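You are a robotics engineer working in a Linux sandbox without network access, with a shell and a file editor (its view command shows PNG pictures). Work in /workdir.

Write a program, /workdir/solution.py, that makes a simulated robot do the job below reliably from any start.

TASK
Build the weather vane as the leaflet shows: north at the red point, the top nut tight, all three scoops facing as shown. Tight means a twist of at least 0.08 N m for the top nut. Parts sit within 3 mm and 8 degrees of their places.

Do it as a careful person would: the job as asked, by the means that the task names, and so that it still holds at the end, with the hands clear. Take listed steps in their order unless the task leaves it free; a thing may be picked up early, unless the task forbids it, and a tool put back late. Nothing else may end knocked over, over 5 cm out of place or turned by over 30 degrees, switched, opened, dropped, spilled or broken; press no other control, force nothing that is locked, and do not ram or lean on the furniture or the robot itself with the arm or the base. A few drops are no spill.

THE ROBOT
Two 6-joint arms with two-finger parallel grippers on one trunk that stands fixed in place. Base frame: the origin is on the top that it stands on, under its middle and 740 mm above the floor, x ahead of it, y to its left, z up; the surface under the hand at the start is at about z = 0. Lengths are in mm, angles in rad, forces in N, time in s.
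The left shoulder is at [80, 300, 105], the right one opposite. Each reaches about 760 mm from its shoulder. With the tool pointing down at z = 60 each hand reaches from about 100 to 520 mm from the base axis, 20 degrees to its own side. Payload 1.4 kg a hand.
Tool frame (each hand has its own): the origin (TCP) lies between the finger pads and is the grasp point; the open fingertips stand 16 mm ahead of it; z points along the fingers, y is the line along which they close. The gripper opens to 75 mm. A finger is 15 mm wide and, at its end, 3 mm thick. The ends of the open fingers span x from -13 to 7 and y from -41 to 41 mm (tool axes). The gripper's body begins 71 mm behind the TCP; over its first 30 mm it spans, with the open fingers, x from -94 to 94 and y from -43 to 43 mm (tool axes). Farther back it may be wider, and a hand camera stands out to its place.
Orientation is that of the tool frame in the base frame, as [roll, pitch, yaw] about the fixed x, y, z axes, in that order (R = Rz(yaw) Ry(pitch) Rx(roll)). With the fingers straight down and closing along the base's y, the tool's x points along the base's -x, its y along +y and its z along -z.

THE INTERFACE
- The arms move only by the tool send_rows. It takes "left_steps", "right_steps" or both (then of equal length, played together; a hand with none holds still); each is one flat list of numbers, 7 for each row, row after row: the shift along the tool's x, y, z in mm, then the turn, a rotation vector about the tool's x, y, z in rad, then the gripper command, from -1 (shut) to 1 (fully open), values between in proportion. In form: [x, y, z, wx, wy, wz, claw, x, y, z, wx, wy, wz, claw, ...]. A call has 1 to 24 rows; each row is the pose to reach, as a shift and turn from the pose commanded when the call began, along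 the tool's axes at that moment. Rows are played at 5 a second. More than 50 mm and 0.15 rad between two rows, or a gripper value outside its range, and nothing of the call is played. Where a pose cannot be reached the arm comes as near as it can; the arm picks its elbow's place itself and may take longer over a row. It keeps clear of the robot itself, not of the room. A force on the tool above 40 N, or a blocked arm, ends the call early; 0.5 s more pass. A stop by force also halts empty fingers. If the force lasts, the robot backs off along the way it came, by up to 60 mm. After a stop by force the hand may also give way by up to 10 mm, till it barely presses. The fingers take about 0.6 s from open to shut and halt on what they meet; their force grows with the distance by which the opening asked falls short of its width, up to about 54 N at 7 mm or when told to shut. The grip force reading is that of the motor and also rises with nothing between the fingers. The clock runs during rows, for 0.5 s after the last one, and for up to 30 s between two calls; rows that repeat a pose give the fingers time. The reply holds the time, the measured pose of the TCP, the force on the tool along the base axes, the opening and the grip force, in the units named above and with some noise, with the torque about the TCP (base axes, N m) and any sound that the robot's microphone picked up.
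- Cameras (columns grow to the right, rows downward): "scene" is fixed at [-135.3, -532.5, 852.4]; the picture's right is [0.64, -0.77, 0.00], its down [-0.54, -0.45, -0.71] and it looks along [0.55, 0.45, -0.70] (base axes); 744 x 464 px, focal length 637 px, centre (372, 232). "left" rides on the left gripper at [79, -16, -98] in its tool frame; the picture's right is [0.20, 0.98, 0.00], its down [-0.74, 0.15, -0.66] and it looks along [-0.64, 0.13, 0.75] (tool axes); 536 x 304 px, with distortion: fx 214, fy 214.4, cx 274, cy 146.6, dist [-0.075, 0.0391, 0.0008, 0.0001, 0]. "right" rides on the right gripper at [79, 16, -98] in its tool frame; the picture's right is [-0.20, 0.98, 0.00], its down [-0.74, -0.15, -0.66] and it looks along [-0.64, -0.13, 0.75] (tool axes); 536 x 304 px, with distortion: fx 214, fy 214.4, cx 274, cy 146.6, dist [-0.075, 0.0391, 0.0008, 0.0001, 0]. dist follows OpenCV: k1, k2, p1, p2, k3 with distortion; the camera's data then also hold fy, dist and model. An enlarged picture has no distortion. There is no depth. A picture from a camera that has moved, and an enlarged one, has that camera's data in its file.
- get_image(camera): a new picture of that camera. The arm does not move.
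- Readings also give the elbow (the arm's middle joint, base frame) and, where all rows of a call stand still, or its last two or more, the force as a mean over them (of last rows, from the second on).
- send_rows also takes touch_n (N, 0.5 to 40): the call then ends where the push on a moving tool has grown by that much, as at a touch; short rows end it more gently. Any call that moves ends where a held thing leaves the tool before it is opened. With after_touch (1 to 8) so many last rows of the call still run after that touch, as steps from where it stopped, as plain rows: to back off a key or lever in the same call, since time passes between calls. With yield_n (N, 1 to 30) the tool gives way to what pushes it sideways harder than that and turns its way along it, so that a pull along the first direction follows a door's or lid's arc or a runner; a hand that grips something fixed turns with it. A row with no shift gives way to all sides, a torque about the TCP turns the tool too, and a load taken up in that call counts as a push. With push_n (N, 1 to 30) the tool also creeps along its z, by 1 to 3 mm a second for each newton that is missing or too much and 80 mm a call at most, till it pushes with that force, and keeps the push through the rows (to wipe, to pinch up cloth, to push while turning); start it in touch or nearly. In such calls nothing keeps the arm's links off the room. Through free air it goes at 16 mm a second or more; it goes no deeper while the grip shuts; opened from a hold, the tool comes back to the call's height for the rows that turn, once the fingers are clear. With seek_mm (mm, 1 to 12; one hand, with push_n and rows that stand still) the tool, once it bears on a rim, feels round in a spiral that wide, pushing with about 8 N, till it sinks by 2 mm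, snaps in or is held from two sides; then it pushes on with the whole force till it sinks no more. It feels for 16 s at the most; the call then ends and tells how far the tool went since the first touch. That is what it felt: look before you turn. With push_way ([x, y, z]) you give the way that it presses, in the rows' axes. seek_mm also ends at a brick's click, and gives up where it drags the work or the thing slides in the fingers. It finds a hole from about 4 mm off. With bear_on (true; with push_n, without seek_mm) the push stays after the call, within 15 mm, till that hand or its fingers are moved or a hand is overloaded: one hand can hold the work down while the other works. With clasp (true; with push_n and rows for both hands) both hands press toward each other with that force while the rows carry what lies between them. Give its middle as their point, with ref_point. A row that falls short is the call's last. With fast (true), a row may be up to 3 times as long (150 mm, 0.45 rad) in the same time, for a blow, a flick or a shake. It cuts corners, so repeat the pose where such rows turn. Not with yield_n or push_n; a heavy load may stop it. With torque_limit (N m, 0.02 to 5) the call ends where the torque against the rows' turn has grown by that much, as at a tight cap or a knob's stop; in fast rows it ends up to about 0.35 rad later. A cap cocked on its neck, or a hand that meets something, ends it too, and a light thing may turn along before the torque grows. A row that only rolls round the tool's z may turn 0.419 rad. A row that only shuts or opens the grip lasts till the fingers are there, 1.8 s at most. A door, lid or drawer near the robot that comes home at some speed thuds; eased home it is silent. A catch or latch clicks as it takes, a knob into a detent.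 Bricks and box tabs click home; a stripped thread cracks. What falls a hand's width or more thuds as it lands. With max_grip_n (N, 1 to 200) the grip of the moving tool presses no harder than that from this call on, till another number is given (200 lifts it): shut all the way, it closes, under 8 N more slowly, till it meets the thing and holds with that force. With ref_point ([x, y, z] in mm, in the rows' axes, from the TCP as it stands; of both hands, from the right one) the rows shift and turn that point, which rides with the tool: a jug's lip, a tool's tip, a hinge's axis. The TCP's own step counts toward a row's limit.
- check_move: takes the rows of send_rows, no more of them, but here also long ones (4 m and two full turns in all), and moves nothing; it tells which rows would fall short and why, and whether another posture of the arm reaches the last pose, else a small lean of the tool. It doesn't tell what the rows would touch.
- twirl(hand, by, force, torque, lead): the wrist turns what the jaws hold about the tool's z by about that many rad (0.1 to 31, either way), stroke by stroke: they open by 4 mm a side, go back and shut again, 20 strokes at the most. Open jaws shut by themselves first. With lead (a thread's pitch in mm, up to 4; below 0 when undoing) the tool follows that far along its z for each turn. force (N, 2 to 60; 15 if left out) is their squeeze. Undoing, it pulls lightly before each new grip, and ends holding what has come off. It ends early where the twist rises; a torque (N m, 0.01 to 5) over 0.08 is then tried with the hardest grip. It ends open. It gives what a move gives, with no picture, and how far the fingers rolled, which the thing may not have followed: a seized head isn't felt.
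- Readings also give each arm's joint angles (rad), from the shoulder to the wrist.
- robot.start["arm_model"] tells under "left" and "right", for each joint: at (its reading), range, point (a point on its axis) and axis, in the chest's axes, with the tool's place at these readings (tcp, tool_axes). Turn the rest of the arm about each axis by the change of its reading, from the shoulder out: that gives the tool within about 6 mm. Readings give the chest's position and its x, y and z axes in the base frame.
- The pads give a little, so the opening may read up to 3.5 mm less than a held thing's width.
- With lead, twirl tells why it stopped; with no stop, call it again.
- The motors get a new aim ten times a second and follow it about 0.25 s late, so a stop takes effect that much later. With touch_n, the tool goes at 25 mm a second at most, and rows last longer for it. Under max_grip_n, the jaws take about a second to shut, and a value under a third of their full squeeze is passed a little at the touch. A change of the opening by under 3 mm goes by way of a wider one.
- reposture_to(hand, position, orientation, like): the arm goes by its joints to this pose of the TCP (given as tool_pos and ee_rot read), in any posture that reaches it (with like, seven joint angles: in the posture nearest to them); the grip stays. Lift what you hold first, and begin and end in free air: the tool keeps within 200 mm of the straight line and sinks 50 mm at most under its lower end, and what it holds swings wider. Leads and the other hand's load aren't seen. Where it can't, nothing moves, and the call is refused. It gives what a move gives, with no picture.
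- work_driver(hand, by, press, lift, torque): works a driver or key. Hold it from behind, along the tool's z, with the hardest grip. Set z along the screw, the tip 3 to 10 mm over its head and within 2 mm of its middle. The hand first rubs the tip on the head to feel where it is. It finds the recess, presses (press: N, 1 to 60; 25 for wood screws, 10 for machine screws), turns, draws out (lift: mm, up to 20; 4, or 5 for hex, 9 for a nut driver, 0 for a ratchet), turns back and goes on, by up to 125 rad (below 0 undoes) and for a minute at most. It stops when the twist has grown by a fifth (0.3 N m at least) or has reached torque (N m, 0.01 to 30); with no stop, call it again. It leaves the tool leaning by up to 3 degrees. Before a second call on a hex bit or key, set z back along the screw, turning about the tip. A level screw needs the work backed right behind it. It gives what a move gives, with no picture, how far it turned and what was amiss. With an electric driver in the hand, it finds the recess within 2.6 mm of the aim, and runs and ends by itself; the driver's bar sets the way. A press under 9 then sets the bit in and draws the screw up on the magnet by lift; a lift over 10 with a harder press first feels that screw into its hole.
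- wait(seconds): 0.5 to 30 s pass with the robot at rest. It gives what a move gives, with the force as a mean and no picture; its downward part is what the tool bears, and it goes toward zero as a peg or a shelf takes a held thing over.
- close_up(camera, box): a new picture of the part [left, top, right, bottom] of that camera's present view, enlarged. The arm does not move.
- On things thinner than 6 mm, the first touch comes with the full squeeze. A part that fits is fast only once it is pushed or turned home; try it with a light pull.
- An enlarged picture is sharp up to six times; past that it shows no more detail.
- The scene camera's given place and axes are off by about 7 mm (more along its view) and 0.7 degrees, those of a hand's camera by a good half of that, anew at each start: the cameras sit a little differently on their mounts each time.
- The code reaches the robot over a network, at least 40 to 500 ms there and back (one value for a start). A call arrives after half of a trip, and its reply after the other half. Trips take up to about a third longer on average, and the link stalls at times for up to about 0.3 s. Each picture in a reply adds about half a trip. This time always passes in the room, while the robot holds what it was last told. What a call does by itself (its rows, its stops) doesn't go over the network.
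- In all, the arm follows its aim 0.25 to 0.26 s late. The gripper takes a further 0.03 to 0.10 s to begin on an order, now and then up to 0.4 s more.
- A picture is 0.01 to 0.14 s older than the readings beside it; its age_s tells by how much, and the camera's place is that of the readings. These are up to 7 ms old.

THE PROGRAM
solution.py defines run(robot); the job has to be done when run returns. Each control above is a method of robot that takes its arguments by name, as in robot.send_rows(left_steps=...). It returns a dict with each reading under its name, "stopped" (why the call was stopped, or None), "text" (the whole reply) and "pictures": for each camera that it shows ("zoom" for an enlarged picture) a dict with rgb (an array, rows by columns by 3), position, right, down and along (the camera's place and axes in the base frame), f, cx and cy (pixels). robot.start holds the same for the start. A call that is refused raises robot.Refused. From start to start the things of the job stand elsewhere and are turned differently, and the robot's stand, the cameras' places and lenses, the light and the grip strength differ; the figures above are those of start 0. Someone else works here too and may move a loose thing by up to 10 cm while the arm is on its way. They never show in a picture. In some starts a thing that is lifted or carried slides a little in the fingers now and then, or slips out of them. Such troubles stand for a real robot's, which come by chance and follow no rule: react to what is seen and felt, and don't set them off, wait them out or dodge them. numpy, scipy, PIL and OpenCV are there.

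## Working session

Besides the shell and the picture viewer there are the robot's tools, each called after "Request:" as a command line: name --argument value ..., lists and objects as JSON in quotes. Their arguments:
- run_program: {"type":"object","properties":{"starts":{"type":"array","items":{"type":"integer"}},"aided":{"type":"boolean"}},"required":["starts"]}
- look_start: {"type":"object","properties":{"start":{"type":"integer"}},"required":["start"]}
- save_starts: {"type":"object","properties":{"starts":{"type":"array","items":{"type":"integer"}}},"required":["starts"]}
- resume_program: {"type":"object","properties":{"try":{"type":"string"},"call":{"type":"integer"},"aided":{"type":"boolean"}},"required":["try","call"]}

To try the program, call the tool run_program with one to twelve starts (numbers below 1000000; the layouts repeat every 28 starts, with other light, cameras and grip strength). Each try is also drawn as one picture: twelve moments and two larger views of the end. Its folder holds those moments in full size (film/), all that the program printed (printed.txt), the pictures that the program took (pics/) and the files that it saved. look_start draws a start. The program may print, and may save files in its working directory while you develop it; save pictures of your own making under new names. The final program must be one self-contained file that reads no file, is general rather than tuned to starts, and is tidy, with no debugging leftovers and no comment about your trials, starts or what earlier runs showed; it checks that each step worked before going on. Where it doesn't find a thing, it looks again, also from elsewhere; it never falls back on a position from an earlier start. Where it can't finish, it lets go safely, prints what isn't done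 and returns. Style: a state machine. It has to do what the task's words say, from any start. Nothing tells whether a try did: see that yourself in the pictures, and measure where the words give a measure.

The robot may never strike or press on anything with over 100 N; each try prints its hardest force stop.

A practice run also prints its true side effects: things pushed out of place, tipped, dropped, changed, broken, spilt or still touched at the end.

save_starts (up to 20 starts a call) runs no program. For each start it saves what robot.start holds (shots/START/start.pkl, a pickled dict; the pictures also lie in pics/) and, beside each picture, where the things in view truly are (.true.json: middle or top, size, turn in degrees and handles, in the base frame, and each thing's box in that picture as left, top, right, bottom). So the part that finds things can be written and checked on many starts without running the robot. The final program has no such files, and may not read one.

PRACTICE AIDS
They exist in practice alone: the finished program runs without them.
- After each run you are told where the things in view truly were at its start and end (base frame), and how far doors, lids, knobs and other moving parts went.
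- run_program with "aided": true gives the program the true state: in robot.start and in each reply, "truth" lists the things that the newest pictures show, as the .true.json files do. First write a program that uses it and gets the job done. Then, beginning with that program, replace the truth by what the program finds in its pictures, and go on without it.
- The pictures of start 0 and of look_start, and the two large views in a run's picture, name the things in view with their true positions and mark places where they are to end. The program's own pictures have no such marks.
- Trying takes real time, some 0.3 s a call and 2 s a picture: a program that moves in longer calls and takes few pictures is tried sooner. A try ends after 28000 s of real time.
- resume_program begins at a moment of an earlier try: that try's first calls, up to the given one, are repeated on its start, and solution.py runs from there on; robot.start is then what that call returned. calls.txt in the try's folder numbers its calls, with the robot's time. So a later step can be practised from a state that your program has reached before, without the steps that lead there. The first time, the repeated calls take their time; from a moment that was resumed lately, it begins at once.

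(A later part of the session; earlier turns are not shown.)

```bash
cd /workdir; ls; wc -l src/*.py; cat src/l_hand.py
```

```text
__pycache__
pics
rs.sh
runs
shots
solution.py
src
start0
tmp
xb.sh
   105 src/a_geom.py
   158 src/b_shape.py
    83 src/c_parts.py
   260 src/d_fit.py
   135 src/e_kin.py
   221 src/f_arm.py
   334 src/g_room.py
   144 src/h_cal.py
   285 src/i_find.py
   256 src/j_grip.py
   302 src/k_work.py
   338 src/l_hand.py
   303 src/m_states.py
  2924 total


# ---------------------------------------------------------------- handling the parts

GRIP_FORCES = {**dict.fromkeys((*SIGNS, 'scoop'), 30), **dict.fromkeys(STACK, 22)}
ROW_TURN = 0.13


def approach(room, arm, tool, opening):
    """Brings the open hand to where it starts straight for a pose."""
    q = arm.joints(backed_by(tool, (BACK_OFF, BACK_OFF / 2, 0)))
    if slack(q).min() < 0:
        raise Refusal(f'the {arm.name} arm cannot reach that far')
    room.make_way(arm, q, arm.load(opening))
    room.travel(arm, q[0], opening, q[1:])


def line_up(room, thing, plan):
    """Brings the open hand in front of a part, until its camera sees the part where the hand is aimed."""
    for _ in range(3):
        approach(room, plan.arm, thing.pose @ plan.grip, plan.width + plan.spare)
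        seen = look_at(room, plan.arm, thing)
        miss = np.inf if seen is None else norm(apply(seen, thing.shape.middle) - thing.centre)
        if miss > 14:
            break
        thing.pose = seen
        if miss < 5:
            return
    raise Setback(f'the {thing.kind} is not where it was')


def grasp(room, thing, plan):
    """Moves the open fingers round a part and shuts them on it; for a low grip they feel their way to the floor."""
    arm, tool = plan.arm, thing.pose @ plan.grip
    balls = placed(finger_pair(plan.width), tool)
    height = (balls[:, 2] - balls[:, 3] - room.floor(balls[:, :3])).min()
    hover = shifted(tool, 4 * Z) if height < 3.5 else tool
    arm.glide(backed_by(hover, [25])[0], 20)
    arm.glide(hover, 8, 1)
    arm.settle(hover, 1.2)
    if height < 3.5:
        arm.glide(shifted(arm.aimed, -(height + 6.5) * Z), 4, 1)
    arm.set_jaws(0, 2, max_grip_n=GRIP_FORCES[thing.kind])
    report(arm, 'shut')
    width = arm.reading('grip_width')
    if arm.empty or not plan.width - 5 < width < plan.width + 2.5:
        raise Setback(f'the fingers have missed the {thing.kind}')
    offset = difference(inv(tool) @ arm.tool, np.eye(4)) * [1, 0, 1, 0, 1, 0]
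    arm.held, arm.grip, thing.fitted = thing, inv(plan.grip @ nudged(np.eye(4), offset)), False


def lift(room, arm):
    """Raises the held part out of whatever it stands in or on. One that holds fast on the mast is left there."""
    thing, start = arm.held, arm.tool
    part = start @ arm.grip
    local = apply(inv(room.base.pose), part[:3, 3])
    if thing.kind not in STACK or norm(local[:2]) > 8:
        arm.glide(shifted(start, 20 * (part[:3, 2] if part[2, 2] > 0.96 else Z)), 5, 1)
    elif local[2] < MAST_TOP + 4:
        arm.glide(shifted(start, 18 * Z), 5, 1)
        if arm.tool[2, 3] < start[2, 3] + 5:
            arm.glide(start, 5, 1)
            let_go(arm)
            thing.pose, thing.fitted = part, True
            raise Setback(f'the {thing.kind} holds fast on the mast')
        arm.glide(shifted(start, max(MAST_TOP + 10 - local[2], 18) * Z), 5, 1)


def let_go(arm, spare=9):
    arm.set_jaws(min(arm.reading('grip_width') + 1.5 + spare, 75), 1)
    arm.held = None


def withdraw(room, arm):
    """Draws the empty hand away from what it is close to."""
    start, load, obstacles = arm.aimed, arm.load(), room.obstacles(arm)
    ways = [(way, length) for length in (35, 20) for way in (-start[:3, 2], unit(Z - start[:3, 2]), Z)]

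    def merit(choice):
        q = arm.joints(np.array([shifted(start, choice[0] * choice[1] * share) for share in (0.3, 0.6, 1)]))
        return min(room.clearance(arm, q, load, obstacles, 10).min(), 1) + choice[1] / 30 if slack(q).min() > 0.01 else -np.inf

    way, length = max(ways, key=lambda choice: round(merit(choice), 1))
    if merit((way, length)) > -np.inf:
        arm.glide(shifted(start, way * length), 10, 1)


class Guide:
    """Leads the foot of a held part about its seat, while the springs of the arm's joints press it gently."""

    def __init__(self, arm, seat, foot=np.eye(4)):
        self.arm, self.seat, self.hold = arm, seat @ foot, arm.grip @ foot
        self.state = np.r_[difference(inv(self.seat) @ arm.aimed @ self.hold, np.eye(4)), np.zeros(3)]
        self.bias = np.zeros(3)

    @property
    def place(self):
        return (inv(self.seat) @ self.arm.tool @ self.hold)[:3, 3]

    @property
    def height(self):
        return self.place[2]

    @staticmethod
    def stage(rows, height, down=0.0, shift=(0, 0), push=(0, 0), turn=(0, 0, 0)):
        """Where the foot is to be after so many rows at least, and the forces with which it is to press; in the seat's frame."""
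        return rows, np.r_[shift, height, turn, push, -down]

    def go(self, *stages, rest=2):
        """Plays stages. Returns how far the foot then stands above where it was sent."""
        rows = []
        for count, end in stages:
            count = max(count, int(norm((end - self.state)[3:6]) / ROW_TURN) + 1)
            for state in np.linspace(self.state, end, count + 1)[1:]:
                foot = self.seat @ pose(state[:3] + self.bias, rot(state[3:6]))
                rows.append(self.arm.pressing(foot @ inv(self.hold), foot[:3, 3], self.seat[:3, :3] @ state[6:]))
            self.state = end
        stopped = self.arm.play(rows, rest)
        report(self.arm, 'guide %s h=%.1f' % (self.state[[2, 8]], self.height), self.seat @ inv(self.hold) @ self.arm.grip)
        if stopped:
            raise Setback(f'the {self.arm.name} arm was held up ({stopped})')
        return self.height - self.state[2]

    def hover(self, stage):
        """Plays a stage in free air, and makes up for how far the friction in the joints leaves the foot off."""
        self.go(stage)
        for _ in range(3):
            miss = self.state[:3] - self.place
            if norm(miss * [1, 1, 0.5]) < 1:
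                break
            self.bias = np.clip(self.bias + 0.7 * miss, -4, 4)
            self.go((1, self.state))

    def sink(self, height, down, *stages, give=2.2):
        """Plays stages that end at a height; if the foot hangs, it is rubbed round. Returns whether it gets there."""
        if self.go(*stages) < give:
            return True
        rounds = [self.stage(1, height + 1, down, push=force * np.array([np.cos(angle), np.sin(angle)]))
                  for angle, force in zip(np.arange(20) * 0.65, np.linspace(0.8, 2.4, 20))]
        return self.go(*rounds, self.stage(2, height, down)) < give

    def relax(self):
        self.go(self.stage(3, max(self.height, 0), turn=self.state[3:6]), rest=1)


def thread_on(arm, seat, top):
    """Lowers a part over the tip of the mast, which stands top above its seat. Returns whether it gets home."""
    guide, stage = Guide(arm, seat), Guide.stage
    guide.hover(stage(1, top + 3))
    if not (guide.sink(top - 4, 0.8, stage(5, top - 2), stage(3, top - 4, 0.8))
            and guide.sink(top - 15, 1.0, stage(5, top - 12, 0.5), stage(4, top - 15, 1.0))):
        return False
    for height in np.linspace(top - 15, 2, int(top / 45) + 2)[1:]:
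        if not guide.sink(height, 0.5, stage(12, height, 0.5), give=4):
            return False
    guide.go(stage(4, 0, 2))
    guide.relax()
    return True


# How a tab or stem is set into its socket: its foot, how deep it goes, by how much it is tilted and set
# aside along x and y, how far its lowest corner then dips, how hard it is swept across, and how far off it may end.
Plug = collections.namedtuple('Plug', 'foot depth tilts offsets dip sweep stray')
SIGN_PLUG = Plug(np.eye(4), SOCKET_TOP - DISC_TOP, np.array([10, 6]) * DEG, np.array([1.7, 3.0]), 0.0, 2.2, 6.5)
SCOOP_PLUG = Plug(pose((STEM_BACK, 0, STEM_END)), WHEEL_SOCKET_TOP - WHEEL_SOCKET_FLOOR, np.array([18, 9]) * DEG,
                  np.array([2.4, 2.2]), 1.0, 1.6, np.inf)


def tilt_of(plug, way):
    return np.cross(Z, np.r_[plug.tilts * way, 0])


def tilt_ways(room, arm, seat, plug):
    """The ways to which the held part can be tilted over its socket, the easiest first and then those across from it."""
    ways = [np.array(way) for way in itertools.product((1, -1), repeat=2)]
    tools = np.array([seat @ plug.foot @ pose((plug.depth - 1) * Z, rot(tilt_of(plug, way))) @ inv(arm.grip @ plug.foot)
                      for way in ways])
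    q = arm.joints(tools)
    good = slack(q) > 0.04
    gaps = room.clearance(arm, q[good], hand_balls(arm.side, arm.reading('grip_width')), room.obstacles(arm), 12)
    merits = np.minimum(slack(q[good]), 0.3) * 30 + gaps
    ways = [np.array(ways)[good][i] for i in np.argsort(-merits) if gaps[i] > 0.5] or [np.zeros(2)]
    return ways[:1] + sorted(ways[1:], key=lambda way: way[0] == ways[0][0])


def plug_in(arm, seat, plug, way):
    """Dips one corner of the tilted foot into the socket, sweeps it to the far wall, rights it and lets it sink."""
    guide, stage = Guide(arm, seat, plug.foot), Guide.stage
    top, tilt, aside, push = plug.depth - plug.dip, tilt_of(plug, way), -way * plug.offsets, way * plug.sweep
    guide.hover(stage(5, plug.depth + 4, 0, aside, turn=tilt))
    lag = guide.go(stage(5, top + 0.3, 2.5, aside, turn=tilt), stage(7, top - 0.5, 2.5, push=push, turn=tilt),
                   stage(5, top - 2.5, 3, push=0.7 * push, turn=tilt / 2), stage(5, top - 5, 3, push=0.25 * push))
    if lag > 2.2 or norm(guide.place[:2]) > plug.stray or not guide.sink(0, 3, stage(6, 0, 3)):
        return False
    beside = guide.go(stage(3, 0, 4.5)) < -7.5
    guide.relax()
    return not beside


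def lay_down(arm, seat):
    guide = Guide(arm, seat)
    guide.go(Guide.stage(6, 4), Guide.stage(4, 0, 1))
    guide.relax()


def lower(room, arm):
    """Brings the held part straight down, as far as there is room."""
    q = arm.joints(raised_by(arm.aimed, -np.arange(0, 400, 3)))
    free = slack(q) > 0
    free[free] = room.clearance(arm, q[free], arm.load(), room.obstacles(arm)) > 0
    arm.follow(q[:max(np.argmin(np.r_[free, False]), 1)], 10, 1)


# ---------------------------------------------------------------- the nut

STROKE_STEP, NUT_TRAVEL = 5 * DEG, 6.0
# The fingers slip on the nut at about three times the twist that is asked for, well short of turning the base.
TIGHTENING_GRIP, TIGHT_TWIST = 28, 0.085


def turning_room(room, arm, seat, grip, count):
    """The postures of a hand that turns the nut clockwise step by step, and which of them it can take."""
    q = arm.joints(np.array([seat @ spin(-STROKE_STEP * step) @ grip for step in range(count)]))
    free = comfort(q) > 0.03
    free[free] = room.clearance(arm, q[free], hand_balls(arm.side, 40), room.obstacles(but=[room.part('nut')]), 10) > 2
    return q, free


def start_nut(room, arm, seat):
    """Sets the nut on the tip of the mast and gives it a first turn. Returns whether it took."""
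    guide, stage, top = Guide(arm, seat), Guide.stage, MAST_TOP - STACK['nut']
    postures, free = turning_room(room, arm, shifted(seat, NUT_TRAVEL * Z), inv(arm.grip), 20)
    steps = max(np.argmin(np.r_[free, False]) - 1, 0)
    room.make_way(arm, postures[:steps + 1], hand_balls(arm.side, 40))
    guide.hover(stage(1, top + 3))
    if not guide.sink(top - 3.5, 2.5, stage(5, top - 2, 1), stage(4, top - 3.5, 2.5), give=1.6):
        return False
    with contextlib.suppress(Setback):
        guide.go(stage(1, guide.height - 0.3, 2.5, turn=-steps * STROKE_STEP * Z))
        guide.relax()
    return True


def plan_strokes(room, seat):
    """The arm and grip with the longest stroke: arm, grip, the nut's pose at its start, its span, its postures."""
    choices = []
    for arm, lean in itertools.product(room.arms, (25, 35, 45, 55)):
        grip = leaning(11 * Z, 0, lean * DEG) @ pose((3, 0, -6))
        q, free = turning_room(room, arm, seat, grip, 110)
        for first in np.nonzero(free)[0]:
            steps = min(np.argmin(np.r_[free[first:], False]) - 1, 26)
            start = seat @ spin(-STROKE_STEP * first)
            if steps > 5 and comfort(arm.joints(backed_by(start @ grip, (BACK_OFF,))))[0] > 0:
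                postures = q[first:first + steps + 1]
                merit = steps + 10 * comfort(postures).min() - abs(lean - 38) / 10
                choices.append((merit, arm, grip, start, steps * STROKE_STEP, postures))
    if not choices:
        raise Setback('no hand can turn the nut')
    return max(choices, key=lambda choice: choice[0])[1:]


def tighten_nut(room):
    """Turns the nut down stroke by stroke, until the last strokes meet enough more twist than the free ones."""
    nut, stage = room.part('nut'), Guide.stage
    seat = room.base.pose @ pose(STACK['nut'] * Z)
    height = float(np.clip(nut.pose[2, 3] - seat[2, 3], 0, NUT_TRAVEL))
    arm, grip, start, span, postures = plan_strokes(room, shifted(seat, 3 * Z))
    room.make_way(arm, postures, arm.load(40))
    start = shifted(start, -3 * Z)
    tool = shifted(start, height * Z) @ grip
    approach(room, arm, tool, 40)
    arm.glide(backed_by(tool, [25])[0], 20)
    arm.glide(tool, 8, 1)
    arm.grip = inv(grip)
    guide, free, last, tight = Guide(arm, start), [], [], False
    for _ in range(1 if height > 4 else 4):
        guide.go(stage(1, height, turn=-span * Z))
        free.append(arm.reading('wrist_torque')[2])
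        guide.go(stage(1, height), rest=0)
    for _ in range(int((NUT_TRAVEL + 3) * 2 * np.pi / span)):
        arm.set_jaws(0, 1, max_grip_n=TIGHTENING_GRIP)
        if abs(arm.reading('grip_width') - 25) > 3:
            raise Setback('the fingers have missed the nut')
        height = max(height - span / (2 * np.pi), 0)
        guide.go(stage(1, height, 1, turn=-span * Z))
        (free if height > 2 else last).append(arm.reading('wrist_torque')[2])
        note('stroke', round(height, 1), 'torque', arm.reading('wrist_torque')[2], 'idle', round(np.median(free), 3))
        guide.go(stage(1, height, turn=-(span - 2 * DEG) * Z), rest=0)
        arm.set_jaws(40)
        nut.pose = shifted(seat, height * Z)
        tight = height == 0 and len(last) > 3 and np.mean(last[-4:]) - np.median(free) > TIGHT_TWIST
        if tight:
            break
        guide.go(stage(1, height), rest=0)
    withdraw(room, arm)
    if not tight:
        raise Setback('the nut does not come tight')


# ---------------------------------------------------------------- turning the wheel

def plan_push(room, turn):
    """Postures in which shut fingertips come down beside a socket, push the wheel round and rise again; or None."""
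    wheel, rotor, way = room.part('wheel'), room.rotor(), np.sign(turn)
    turns = np.r_[np.zeros(4), np.linspace(0, turn, int(abs(turn) / 0.12) + 2), np.full(3, turn)]
    behind = np.r_[np.full(4, 14.0), np.zeros(len(turns) - 7), np.full(3, 9.0)] + 11.5
    heights = np.r_[50, 32, 15, np.zeros(len(turns) - 5), 20, 45] + 6.5
    moves, best = np.array([room.about_mast(-turn) for turn in turns]), (1.5, None, None)
    for arm, socket, lean, veer in itertools.product(room.arms, range(3), (20, 35, 50), (-30, 0, 30)):
        angles = socket * 2 * np.pi / 3 + turns - way * behind / 62
        tips = apply(wheel.pose, np.c_[62 * np.cos(angles), 62 * np.sin(angles), heights])
        heading = azimuth(tips.mean(0) - [60, 300 * arm.side, 0]) + veer * DEG
        q = arm.joints(np.array([leaning(tip, heading, lean * DEG) @ pose((-3, 0, -14)) for tip in tips]))
        if comfort(q).min() > 0.03:
            load = hand_balls(arm.side, 0)
            gap = room.clearance(arm, q, load, room.obstacles(but=rotor), 12).min() + 4
            centres, radii = arm.balls(q, load[load[:, 2] < -2])
            centres = centres @ moves[:, :3, :3].transpose(0, 2, 1) + moves[:, None, :3, 3]
            gap = min(gap, room.gaps(centres, radii, rotor[:1], 12).min() + 5, room.gaps(centres, radii, rotor[1:], 12).min() - 2)
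            best = max(best, (gap + 5 * min(comfort(q).min(), 0.3), arm, q), key=lambda choice: choice[0])
    return best[1:] if best[1] else None


def turn_wheel(room, turn):
    """Pushes the wheel round by this angle, or by as much of it as a hand can."""
    other_way = turn - np.sign(turn) * 2 * np.pi
    for angle in (turn, turn / 2, other_way, other_way / 2, turn / 3, other_way / 4):
        push = plan_push(room, angle)
        if push:
            arm, q = push
            room.send_away(room.other(arm))
            room.travel(arm, q[0], 0)
            arm.follow(q[1:4], 10)
            arm.follow(q[4:-3], 5, 2)
            turn_rotor(room, angle)
            arm.follow(q[-3:], 10)
            return
    raise Setback('no hand can turn the wheel')
```

```bash
cd /workdir; cat src/m_states.py
```

```text
# ---------------------------------------------------------------- the job

class Builder:
    """The job as a state machine: each state is a method that returns the next one."""

    MOST_STATES, MOST_SETBACKS, MOST_SETBACKS_A_PART = 600, 44, 15

    def __init__(self, robot):
        link = Link(robot)
        self.robot, self.room = robot, Room([Arm(link, 'left'), Arm(link, 'right')])
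        self.troubles = Setback, robot.Refused, ValueError
        self.calibrated = self.tight = self.relaying = False
        self.thing = self.plan = self.failed = self.unreviewed = None
        self.fit_tries = self.wheel_turns = self.handovers = 0
        self.setbacks, self.relays = collections.Counter(), collections.Counter()

    @property
    def holder(self):
        return next((arm for arm in self.room.arms if arm.held), None)

    def run(self, state):
        for _ in range(self.MOST_STATES):
            try:
                checkpoint(self, state)
                state = state()
            except self.troubles as trouble:
                note(traceback.format_exc() if isinstance(trouble, ValueError) else '')
                self.count(trouble)
                self.failed, state = state, self.recover
            if not state or self.setbacks[self.thing] > self.MOST_SETBACKS_A_PART or self.setbacks.total() > self.MOST_SETBACKS:
                break
        self.finish()

    def count(self, setback):
        print(f'Setback: {setback}.')
        self.setbacks[self.thing] += 1

    def calibrate(self):
        """Finds the base, and learns by it how the arms differ from their readings."""
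        if self.room.base is None:
            find_base(self.room)
        for arm in self.room.arms:
            learn_arm(self.room, arm)
            self.room.park(arm)
        self.calibrated = True
        return self.survey

    def survey(self):
        survey(self.room, self.room.things, False)
        return self.choose

    def choose(self):
        """Takes up the next step of the leaflet; after the last, all that could come off is looked at once more."""
        room = self.room
        if room.part('nut').fitted and not self.tight:
            self.thing = room.part('nut')
            return self.tighten
        todo = [thing for thing in room.things if not thing.fitted]
        if todo:
            alike = [thing for thing in todo if thing.kind == todo[0].kind]
            self.thing = min(alike, key=lambda t: (self.setbacks[t] // 3, t is not self.thing, t.pose is None))
            self.unreviewed, self.wheel_turns = None, 0
            if landmark(room, self.thing).kind == 'wheel':
                find_wheel(room)
            return self.locate
        if self.unreviewed is None:
            self.unreviewed = [thing for thing in room.things[::-1] if thing.kind in (*SIGNS, 'nut', 'scoop')]
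        if not self.unreviewed:
            return None
        self.thing = self.unreviewed[0]
        return self.check

    def locate(self):
        """Looks at the part from close by, and searches for it if it is not where it was; at last on the vane."""
        room, thing = self.room, self.thing
        for fallen in (None, thing.last is not None, True):
            if fallen is not None:
                survey(room, [thing], fallen, thing.last)
            if thing.pose is not None and inspect(room, thing):
                return self.prepare
        if thing.last is not None:
            thing.pose, thing.fitted = seat_near(room, thing, pose(thing.last)), True
        raise Setback(f'the {thing.kind} is not found')

    def prepare(self):
        """Chooses a hand and a grip that take the part to its place: at once, by way of a spot, or of the other hand."""
        room, thing, best = self.room, self.thing, (np.inf, None, None)
        room.bound_leaflet()
        goal = goal_of(room, thing, None if thing.fitted else 0.6 + 1.5 * self.wheel_turns)
        either_end = thing.kind == 'sleeve' and thing.pose[2, 2] < 0.9
        starts = [thing.pose, thing.pose @ SLEEVE_FLIP] if either_end else [thing.pose]
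        ways = (Planner.plan, 0), (plan_relay, 2 + 2 * self.relays[thing]), (plan_handover, 3)
        for daring, (way, extra) in itertools.product((False, True), ways):
            extra += 8 * daring
            for start in starts if best[0] > extra + 2 else []:
                plan = way(Planner(room, thing, daring), start, goal)
                if plan and plan.cost + extra < best[0]:
                    best = plan.cost + extra, plan, way
        if best[1] is None:
            thing.pose = thing.pose if thing.fitted else None
            raise Setback(f'no grip is found for the {thing.kind}')
        self.plan, self.relaying, thing.pose = best[1], best[2] is plan_relay, best[1].start
        note('plan', thing.kind, self.plan.arm.name, 'cost %.1f lean %.0f' % (best[0], angle_between(self.plan.grip[:3, 2], -Z) / DEG), 'turn', round(self.plan.turn / DEG, 1), best[2].__name__)
        return self.turn if self.plan.turn else self.take

    def turn(self):
        """Brings a free socket of the wheel round to where the hand can serve it."""
        self.wheel_turns += 1
        if self.wheel_turns > 4:
            raise Setback('the wheel does not come round')
        turn_wheel(self.room, self.plan.turn)
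        find_wheel(self.room)
        return self.prepare

    def take(self):
        """Picks the part up. Should it have to be taken again, another grip is favoured."""
        room, thing, plan = self.room, self.thing, self.plan
        thing.tries.append((plan.arm.side, thing.pose @ plan.grip, 2))
        try:
            line_up(room, thing, plan)
        except Refusal:
            thing.tries.append((*thing.tries[-1][:2], 10))
            note('refused')
            if len(thing.tries) > 30:
                raise
            return self.prepare
        grasp(room, thing, plan)
        self.fit_tries = self.handovers = 0
        lift(room, plan.arm)
        return self.carry

    def carry(self):
        """Sees how the part lies in the hand and takes it to above its place, if it can go there so."""
        room, thing, arm = self.room, self.thing, self.holder
        seen = any(fit_held(room, arm, [arm.look(apply(arm.tool @ arm.grip, np.vstack(thing.shape.corners)), border)])
                   for border in (20, 45))
        if self.relaying or self.fit_tries > (8 if thing.kind in SIGNS else 5) or not seen:
            return self.put_down
        planner, goal = Planner(room, thing), goal_of(room, thing)
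        plan = planner.plan_held(arm, goal)
        if (plan is None or plan.cost > 4) and self.handovers < 2:
            passing = Handover(planner, arm, goal).plan(inv(arm.grip), arm.reading('grip_width') + 1.5)
            if passing and (plan is None or passing.cost + 2 < plan.cost):
                self.plan = passing
                return self.hand_over
        if plan is None:
            return self.put_down
        self.plan = plan
        self.go_above()
        return self.fit

    def go_above(self):
        arm, plan = self.plan.arm, self.plan
        q = arm.joints(raised_by(plan.seat @ inv(arm.grip), (plan.rise, plan.rise / 2, 0)))
        self.room.make_way(arm, q, arm.load())
        self.room.travel(arm, q[0])

    def hand_over(self):
        """Holds the part out, and takes it with the other hand by a grip that suits its place."""
        room, thing, plan, giver = self.room, self.thing, self.plan, self.holder
        self.handovers += 1
        room.send_away(plan.arm)
        room.travel(giver, giver.joints(plan.start @ inv(giver.grip)))
        fit_held(room, giver, [giver.look(apply(plan.start, np.vstack(thing.shape.corners)), 20)])
        thing.info = stiffness(2.5, 2 * DEG)
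        approach(room, plan.arm, thing.pose @ plan.grip, plan.width + plan.spare)
        seen = look_at(room, plan.arm, thing)
        if seen is not None and norm(apply(seen, thing.shape.middle) - thing.centre) < 8:
            thing.pose = seen
        grasp(room, thing, plan)
        let_go(giver)
        giver.glide(backed_by(giver.aimed, [35])[0], 8)
        room.park(giver)
        return self.carry

    def put_down(self):
        """Lays the held part on a free spot, to take it anew."""
        room, thing, arm, planned = self.room, self.thing, self.holder, self.relaying
        planner, places = Planner(room, thing), resting_places(room, thing)
        if planned:
            places = Goal([self.plan.seat, *places.poses], places.rise, np.r_[-5, places.costs])
        plan = planner.plan_held(arm, places) or planner.plan_held(arm, any_way_down(arm, places))
        if plan is None:
            raise Setback(f'the {thing.kind} cannot be laid down')
        self.plan, self.relaying = plan, True
        self.go_above()
        lay_down(arm, plan.seat)
        let_go(arm)
        thing.pose = plan.seat
        thing.last = thing.centre
        self.relays[thing] += 1
        withdraw(room, arm)
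        if not planned or self.relays[thing] > 3:
            raise Setback(f'the {thing.kind} had to be laid down again')
        return self.locate

    def fit(self):
        """Lines the part up with its place by the cameras of both hands, and sets it there by feel."""
        room, thing, arm = self.room, self.thing, self.holder
        self.fit_tries += 1
        target = landmark(room, thing)
        plug = SCOOP_PLUG if thing.kind == 'scoop' else SIGN_PLUG if thing.kind in SIGNS else None
        top, foot = (plug.depth, plug.foot) if plug else (MAST_TOP - STACK[thing.kind], np.eye(4))
        place, seat = inv(target.pose) @ self.plan.seat, self.plan.seat
        mouth = shifted(seat @ foot, top * Z)
        postures = arm.joints(raised_by(seat @ inv(arm.grip), (self.plan.rise, top / 2, 0)))
        lookers = side_view(room, arm, postures, apply(mouth, box(16, 16, (-12, 25))))
        points = apply(mouth, box(24, 24, (-50, 40)) if thing.kind in STACK else box(44, 44, (-16, 50)))
        for height in (top + 6, None):
            measure(room, arm, lookers, target, points)
            seat = target.pose @ place
            if height:
                arm.glide(shifted(seat, height * Z) @ inv(arm.grip), 4, 2)
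        if plug:
            ways = tilt_ways(room, arm, seat, plug)
            home = plug_in(arm, seat, plug, ways[(self.fit_tries - 1) % len(ways)]) and in_socket(room, arm, lookers[0], foot)
        elif thing.kind == 'nut':
            home, seat = start_nut(room, arm, seat), shifted(seat, NUT_TRAVEL * Z)
        else:
            home = thread_on(arm, seat, top)
        if not home:
            raise Setback(f'the {thing.kind} does not go in')
        let_go(arm)
        thing.pose, thing.fitted = seat, True
        withdraw(room, arm)
        return self.check

    def check(self):
        """Looks whether the part sits at its place; one that does not is taken up again, or the nut turned on."""
        room, thing, astray = self.room, self.thing, []
        if thing.kind != 'nut':
            thing.pose = seat_near(room, thing, thing.pose)
        for attempt in range(5):
            arm = room.arms[attempt] if attempt < 2 else visit_fitted(room, thing, attempt)
            found = sight_fitted(room, arm, thing) if arm else None
            if found:
                step = difference(found.pose, thing.pose)
                if norm(step[:3]) < 2.6 and norm(step[3:5]) < 6 * DEG and (thing.kind in STACK or abs(step[5]) < 7 * DEG):
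                    self.unreviewed = self.unreviewed and self.unreviewed[1:]
                    return self.choose
                astray.append(found)
        self.tight &= thing.kind != 'nut'
        if len(astray) < 2:
            thing.last, thing.pose, thing.fitted = thing.centre, None, False
            raise Setback(f'the {thing.kind} is not seen at its place')
        thing.note(max(astray, key=lambda f: f.score))
        self.count(f'the {thing.kind} does not sit right')
        return self.choose if thing.kind == 'nut' else self.prepare

    def tighten(self):
        tighten_nut(self.room)
        self.tight = True
        return self.check

    def recover(self):
        """Frees the hands after a setback, and goes on from what is still held."""
        room, thing, holder = self.room, self.thing, self.holder
        if holder:
            holder.set_jaws(0, 6)
        if holder and holder.empty:
            thing.last, thing.fitted, holder.held, holder = holder.tool[:3, 3], self.failed == self.fit, None, None
            thing.pose = self.plan.seat if thing.fitted else None
        for arm in room.arms:
            if arm is not holder and room.base is not None:
                if arm.opening == 0 and not arm.empty:
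                    let_go(arm)
                if room.clearance(arm, arm.q[None], arm.load(), room.obstacles(arm))[0] < 8:
                    withdraw(room, arm)
        if holder and self.failed != self.recover:
            lift(room, holder)
        if self.failed == self.locate or self.failed in (self.fit, self.check, self.tighten) and self.setbacks[thing] % 2 == 0:
            follow_base(room, room.other(holder))
        if self.failed == self.fit and landmark(room, thing).kind == 'wheel':
            find_wheel(room)
        if holder or thing and thing.fitted:
            return self.carry if holder else self.check
        return self.choose if self.calibrated else self.calibrate

    def finish(self):
        """Leaves the hands empty and clear, and tells what is not done."""
        room = self.room
        if self.holder and not self.holder.empty:
            with contextlib.suppress(*self.troubles):
                self.put_down()
        for arm in room.arms:
            with contextlib.suppress(*self.troubles):
                if arm.held:
                    room.park(arm)
                    lower(room, arm)
            with contextlib.suppress(*self.troubles):
                if arm.opening == 0:
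                    let_go(arm)
                    withdraw(room, arm)
                room.park(arm)
        undone = [thing.kind for thing in room.things if not thing.fitted] + ['tightening the nut'] * (not self.tight)
        print(f'Not done: {", ".join(undone)}.' if undone else 'The weather vane is built.')


def run(robot):
    builder = Builder(robot)
    builder.run(builder.calibrate)
```

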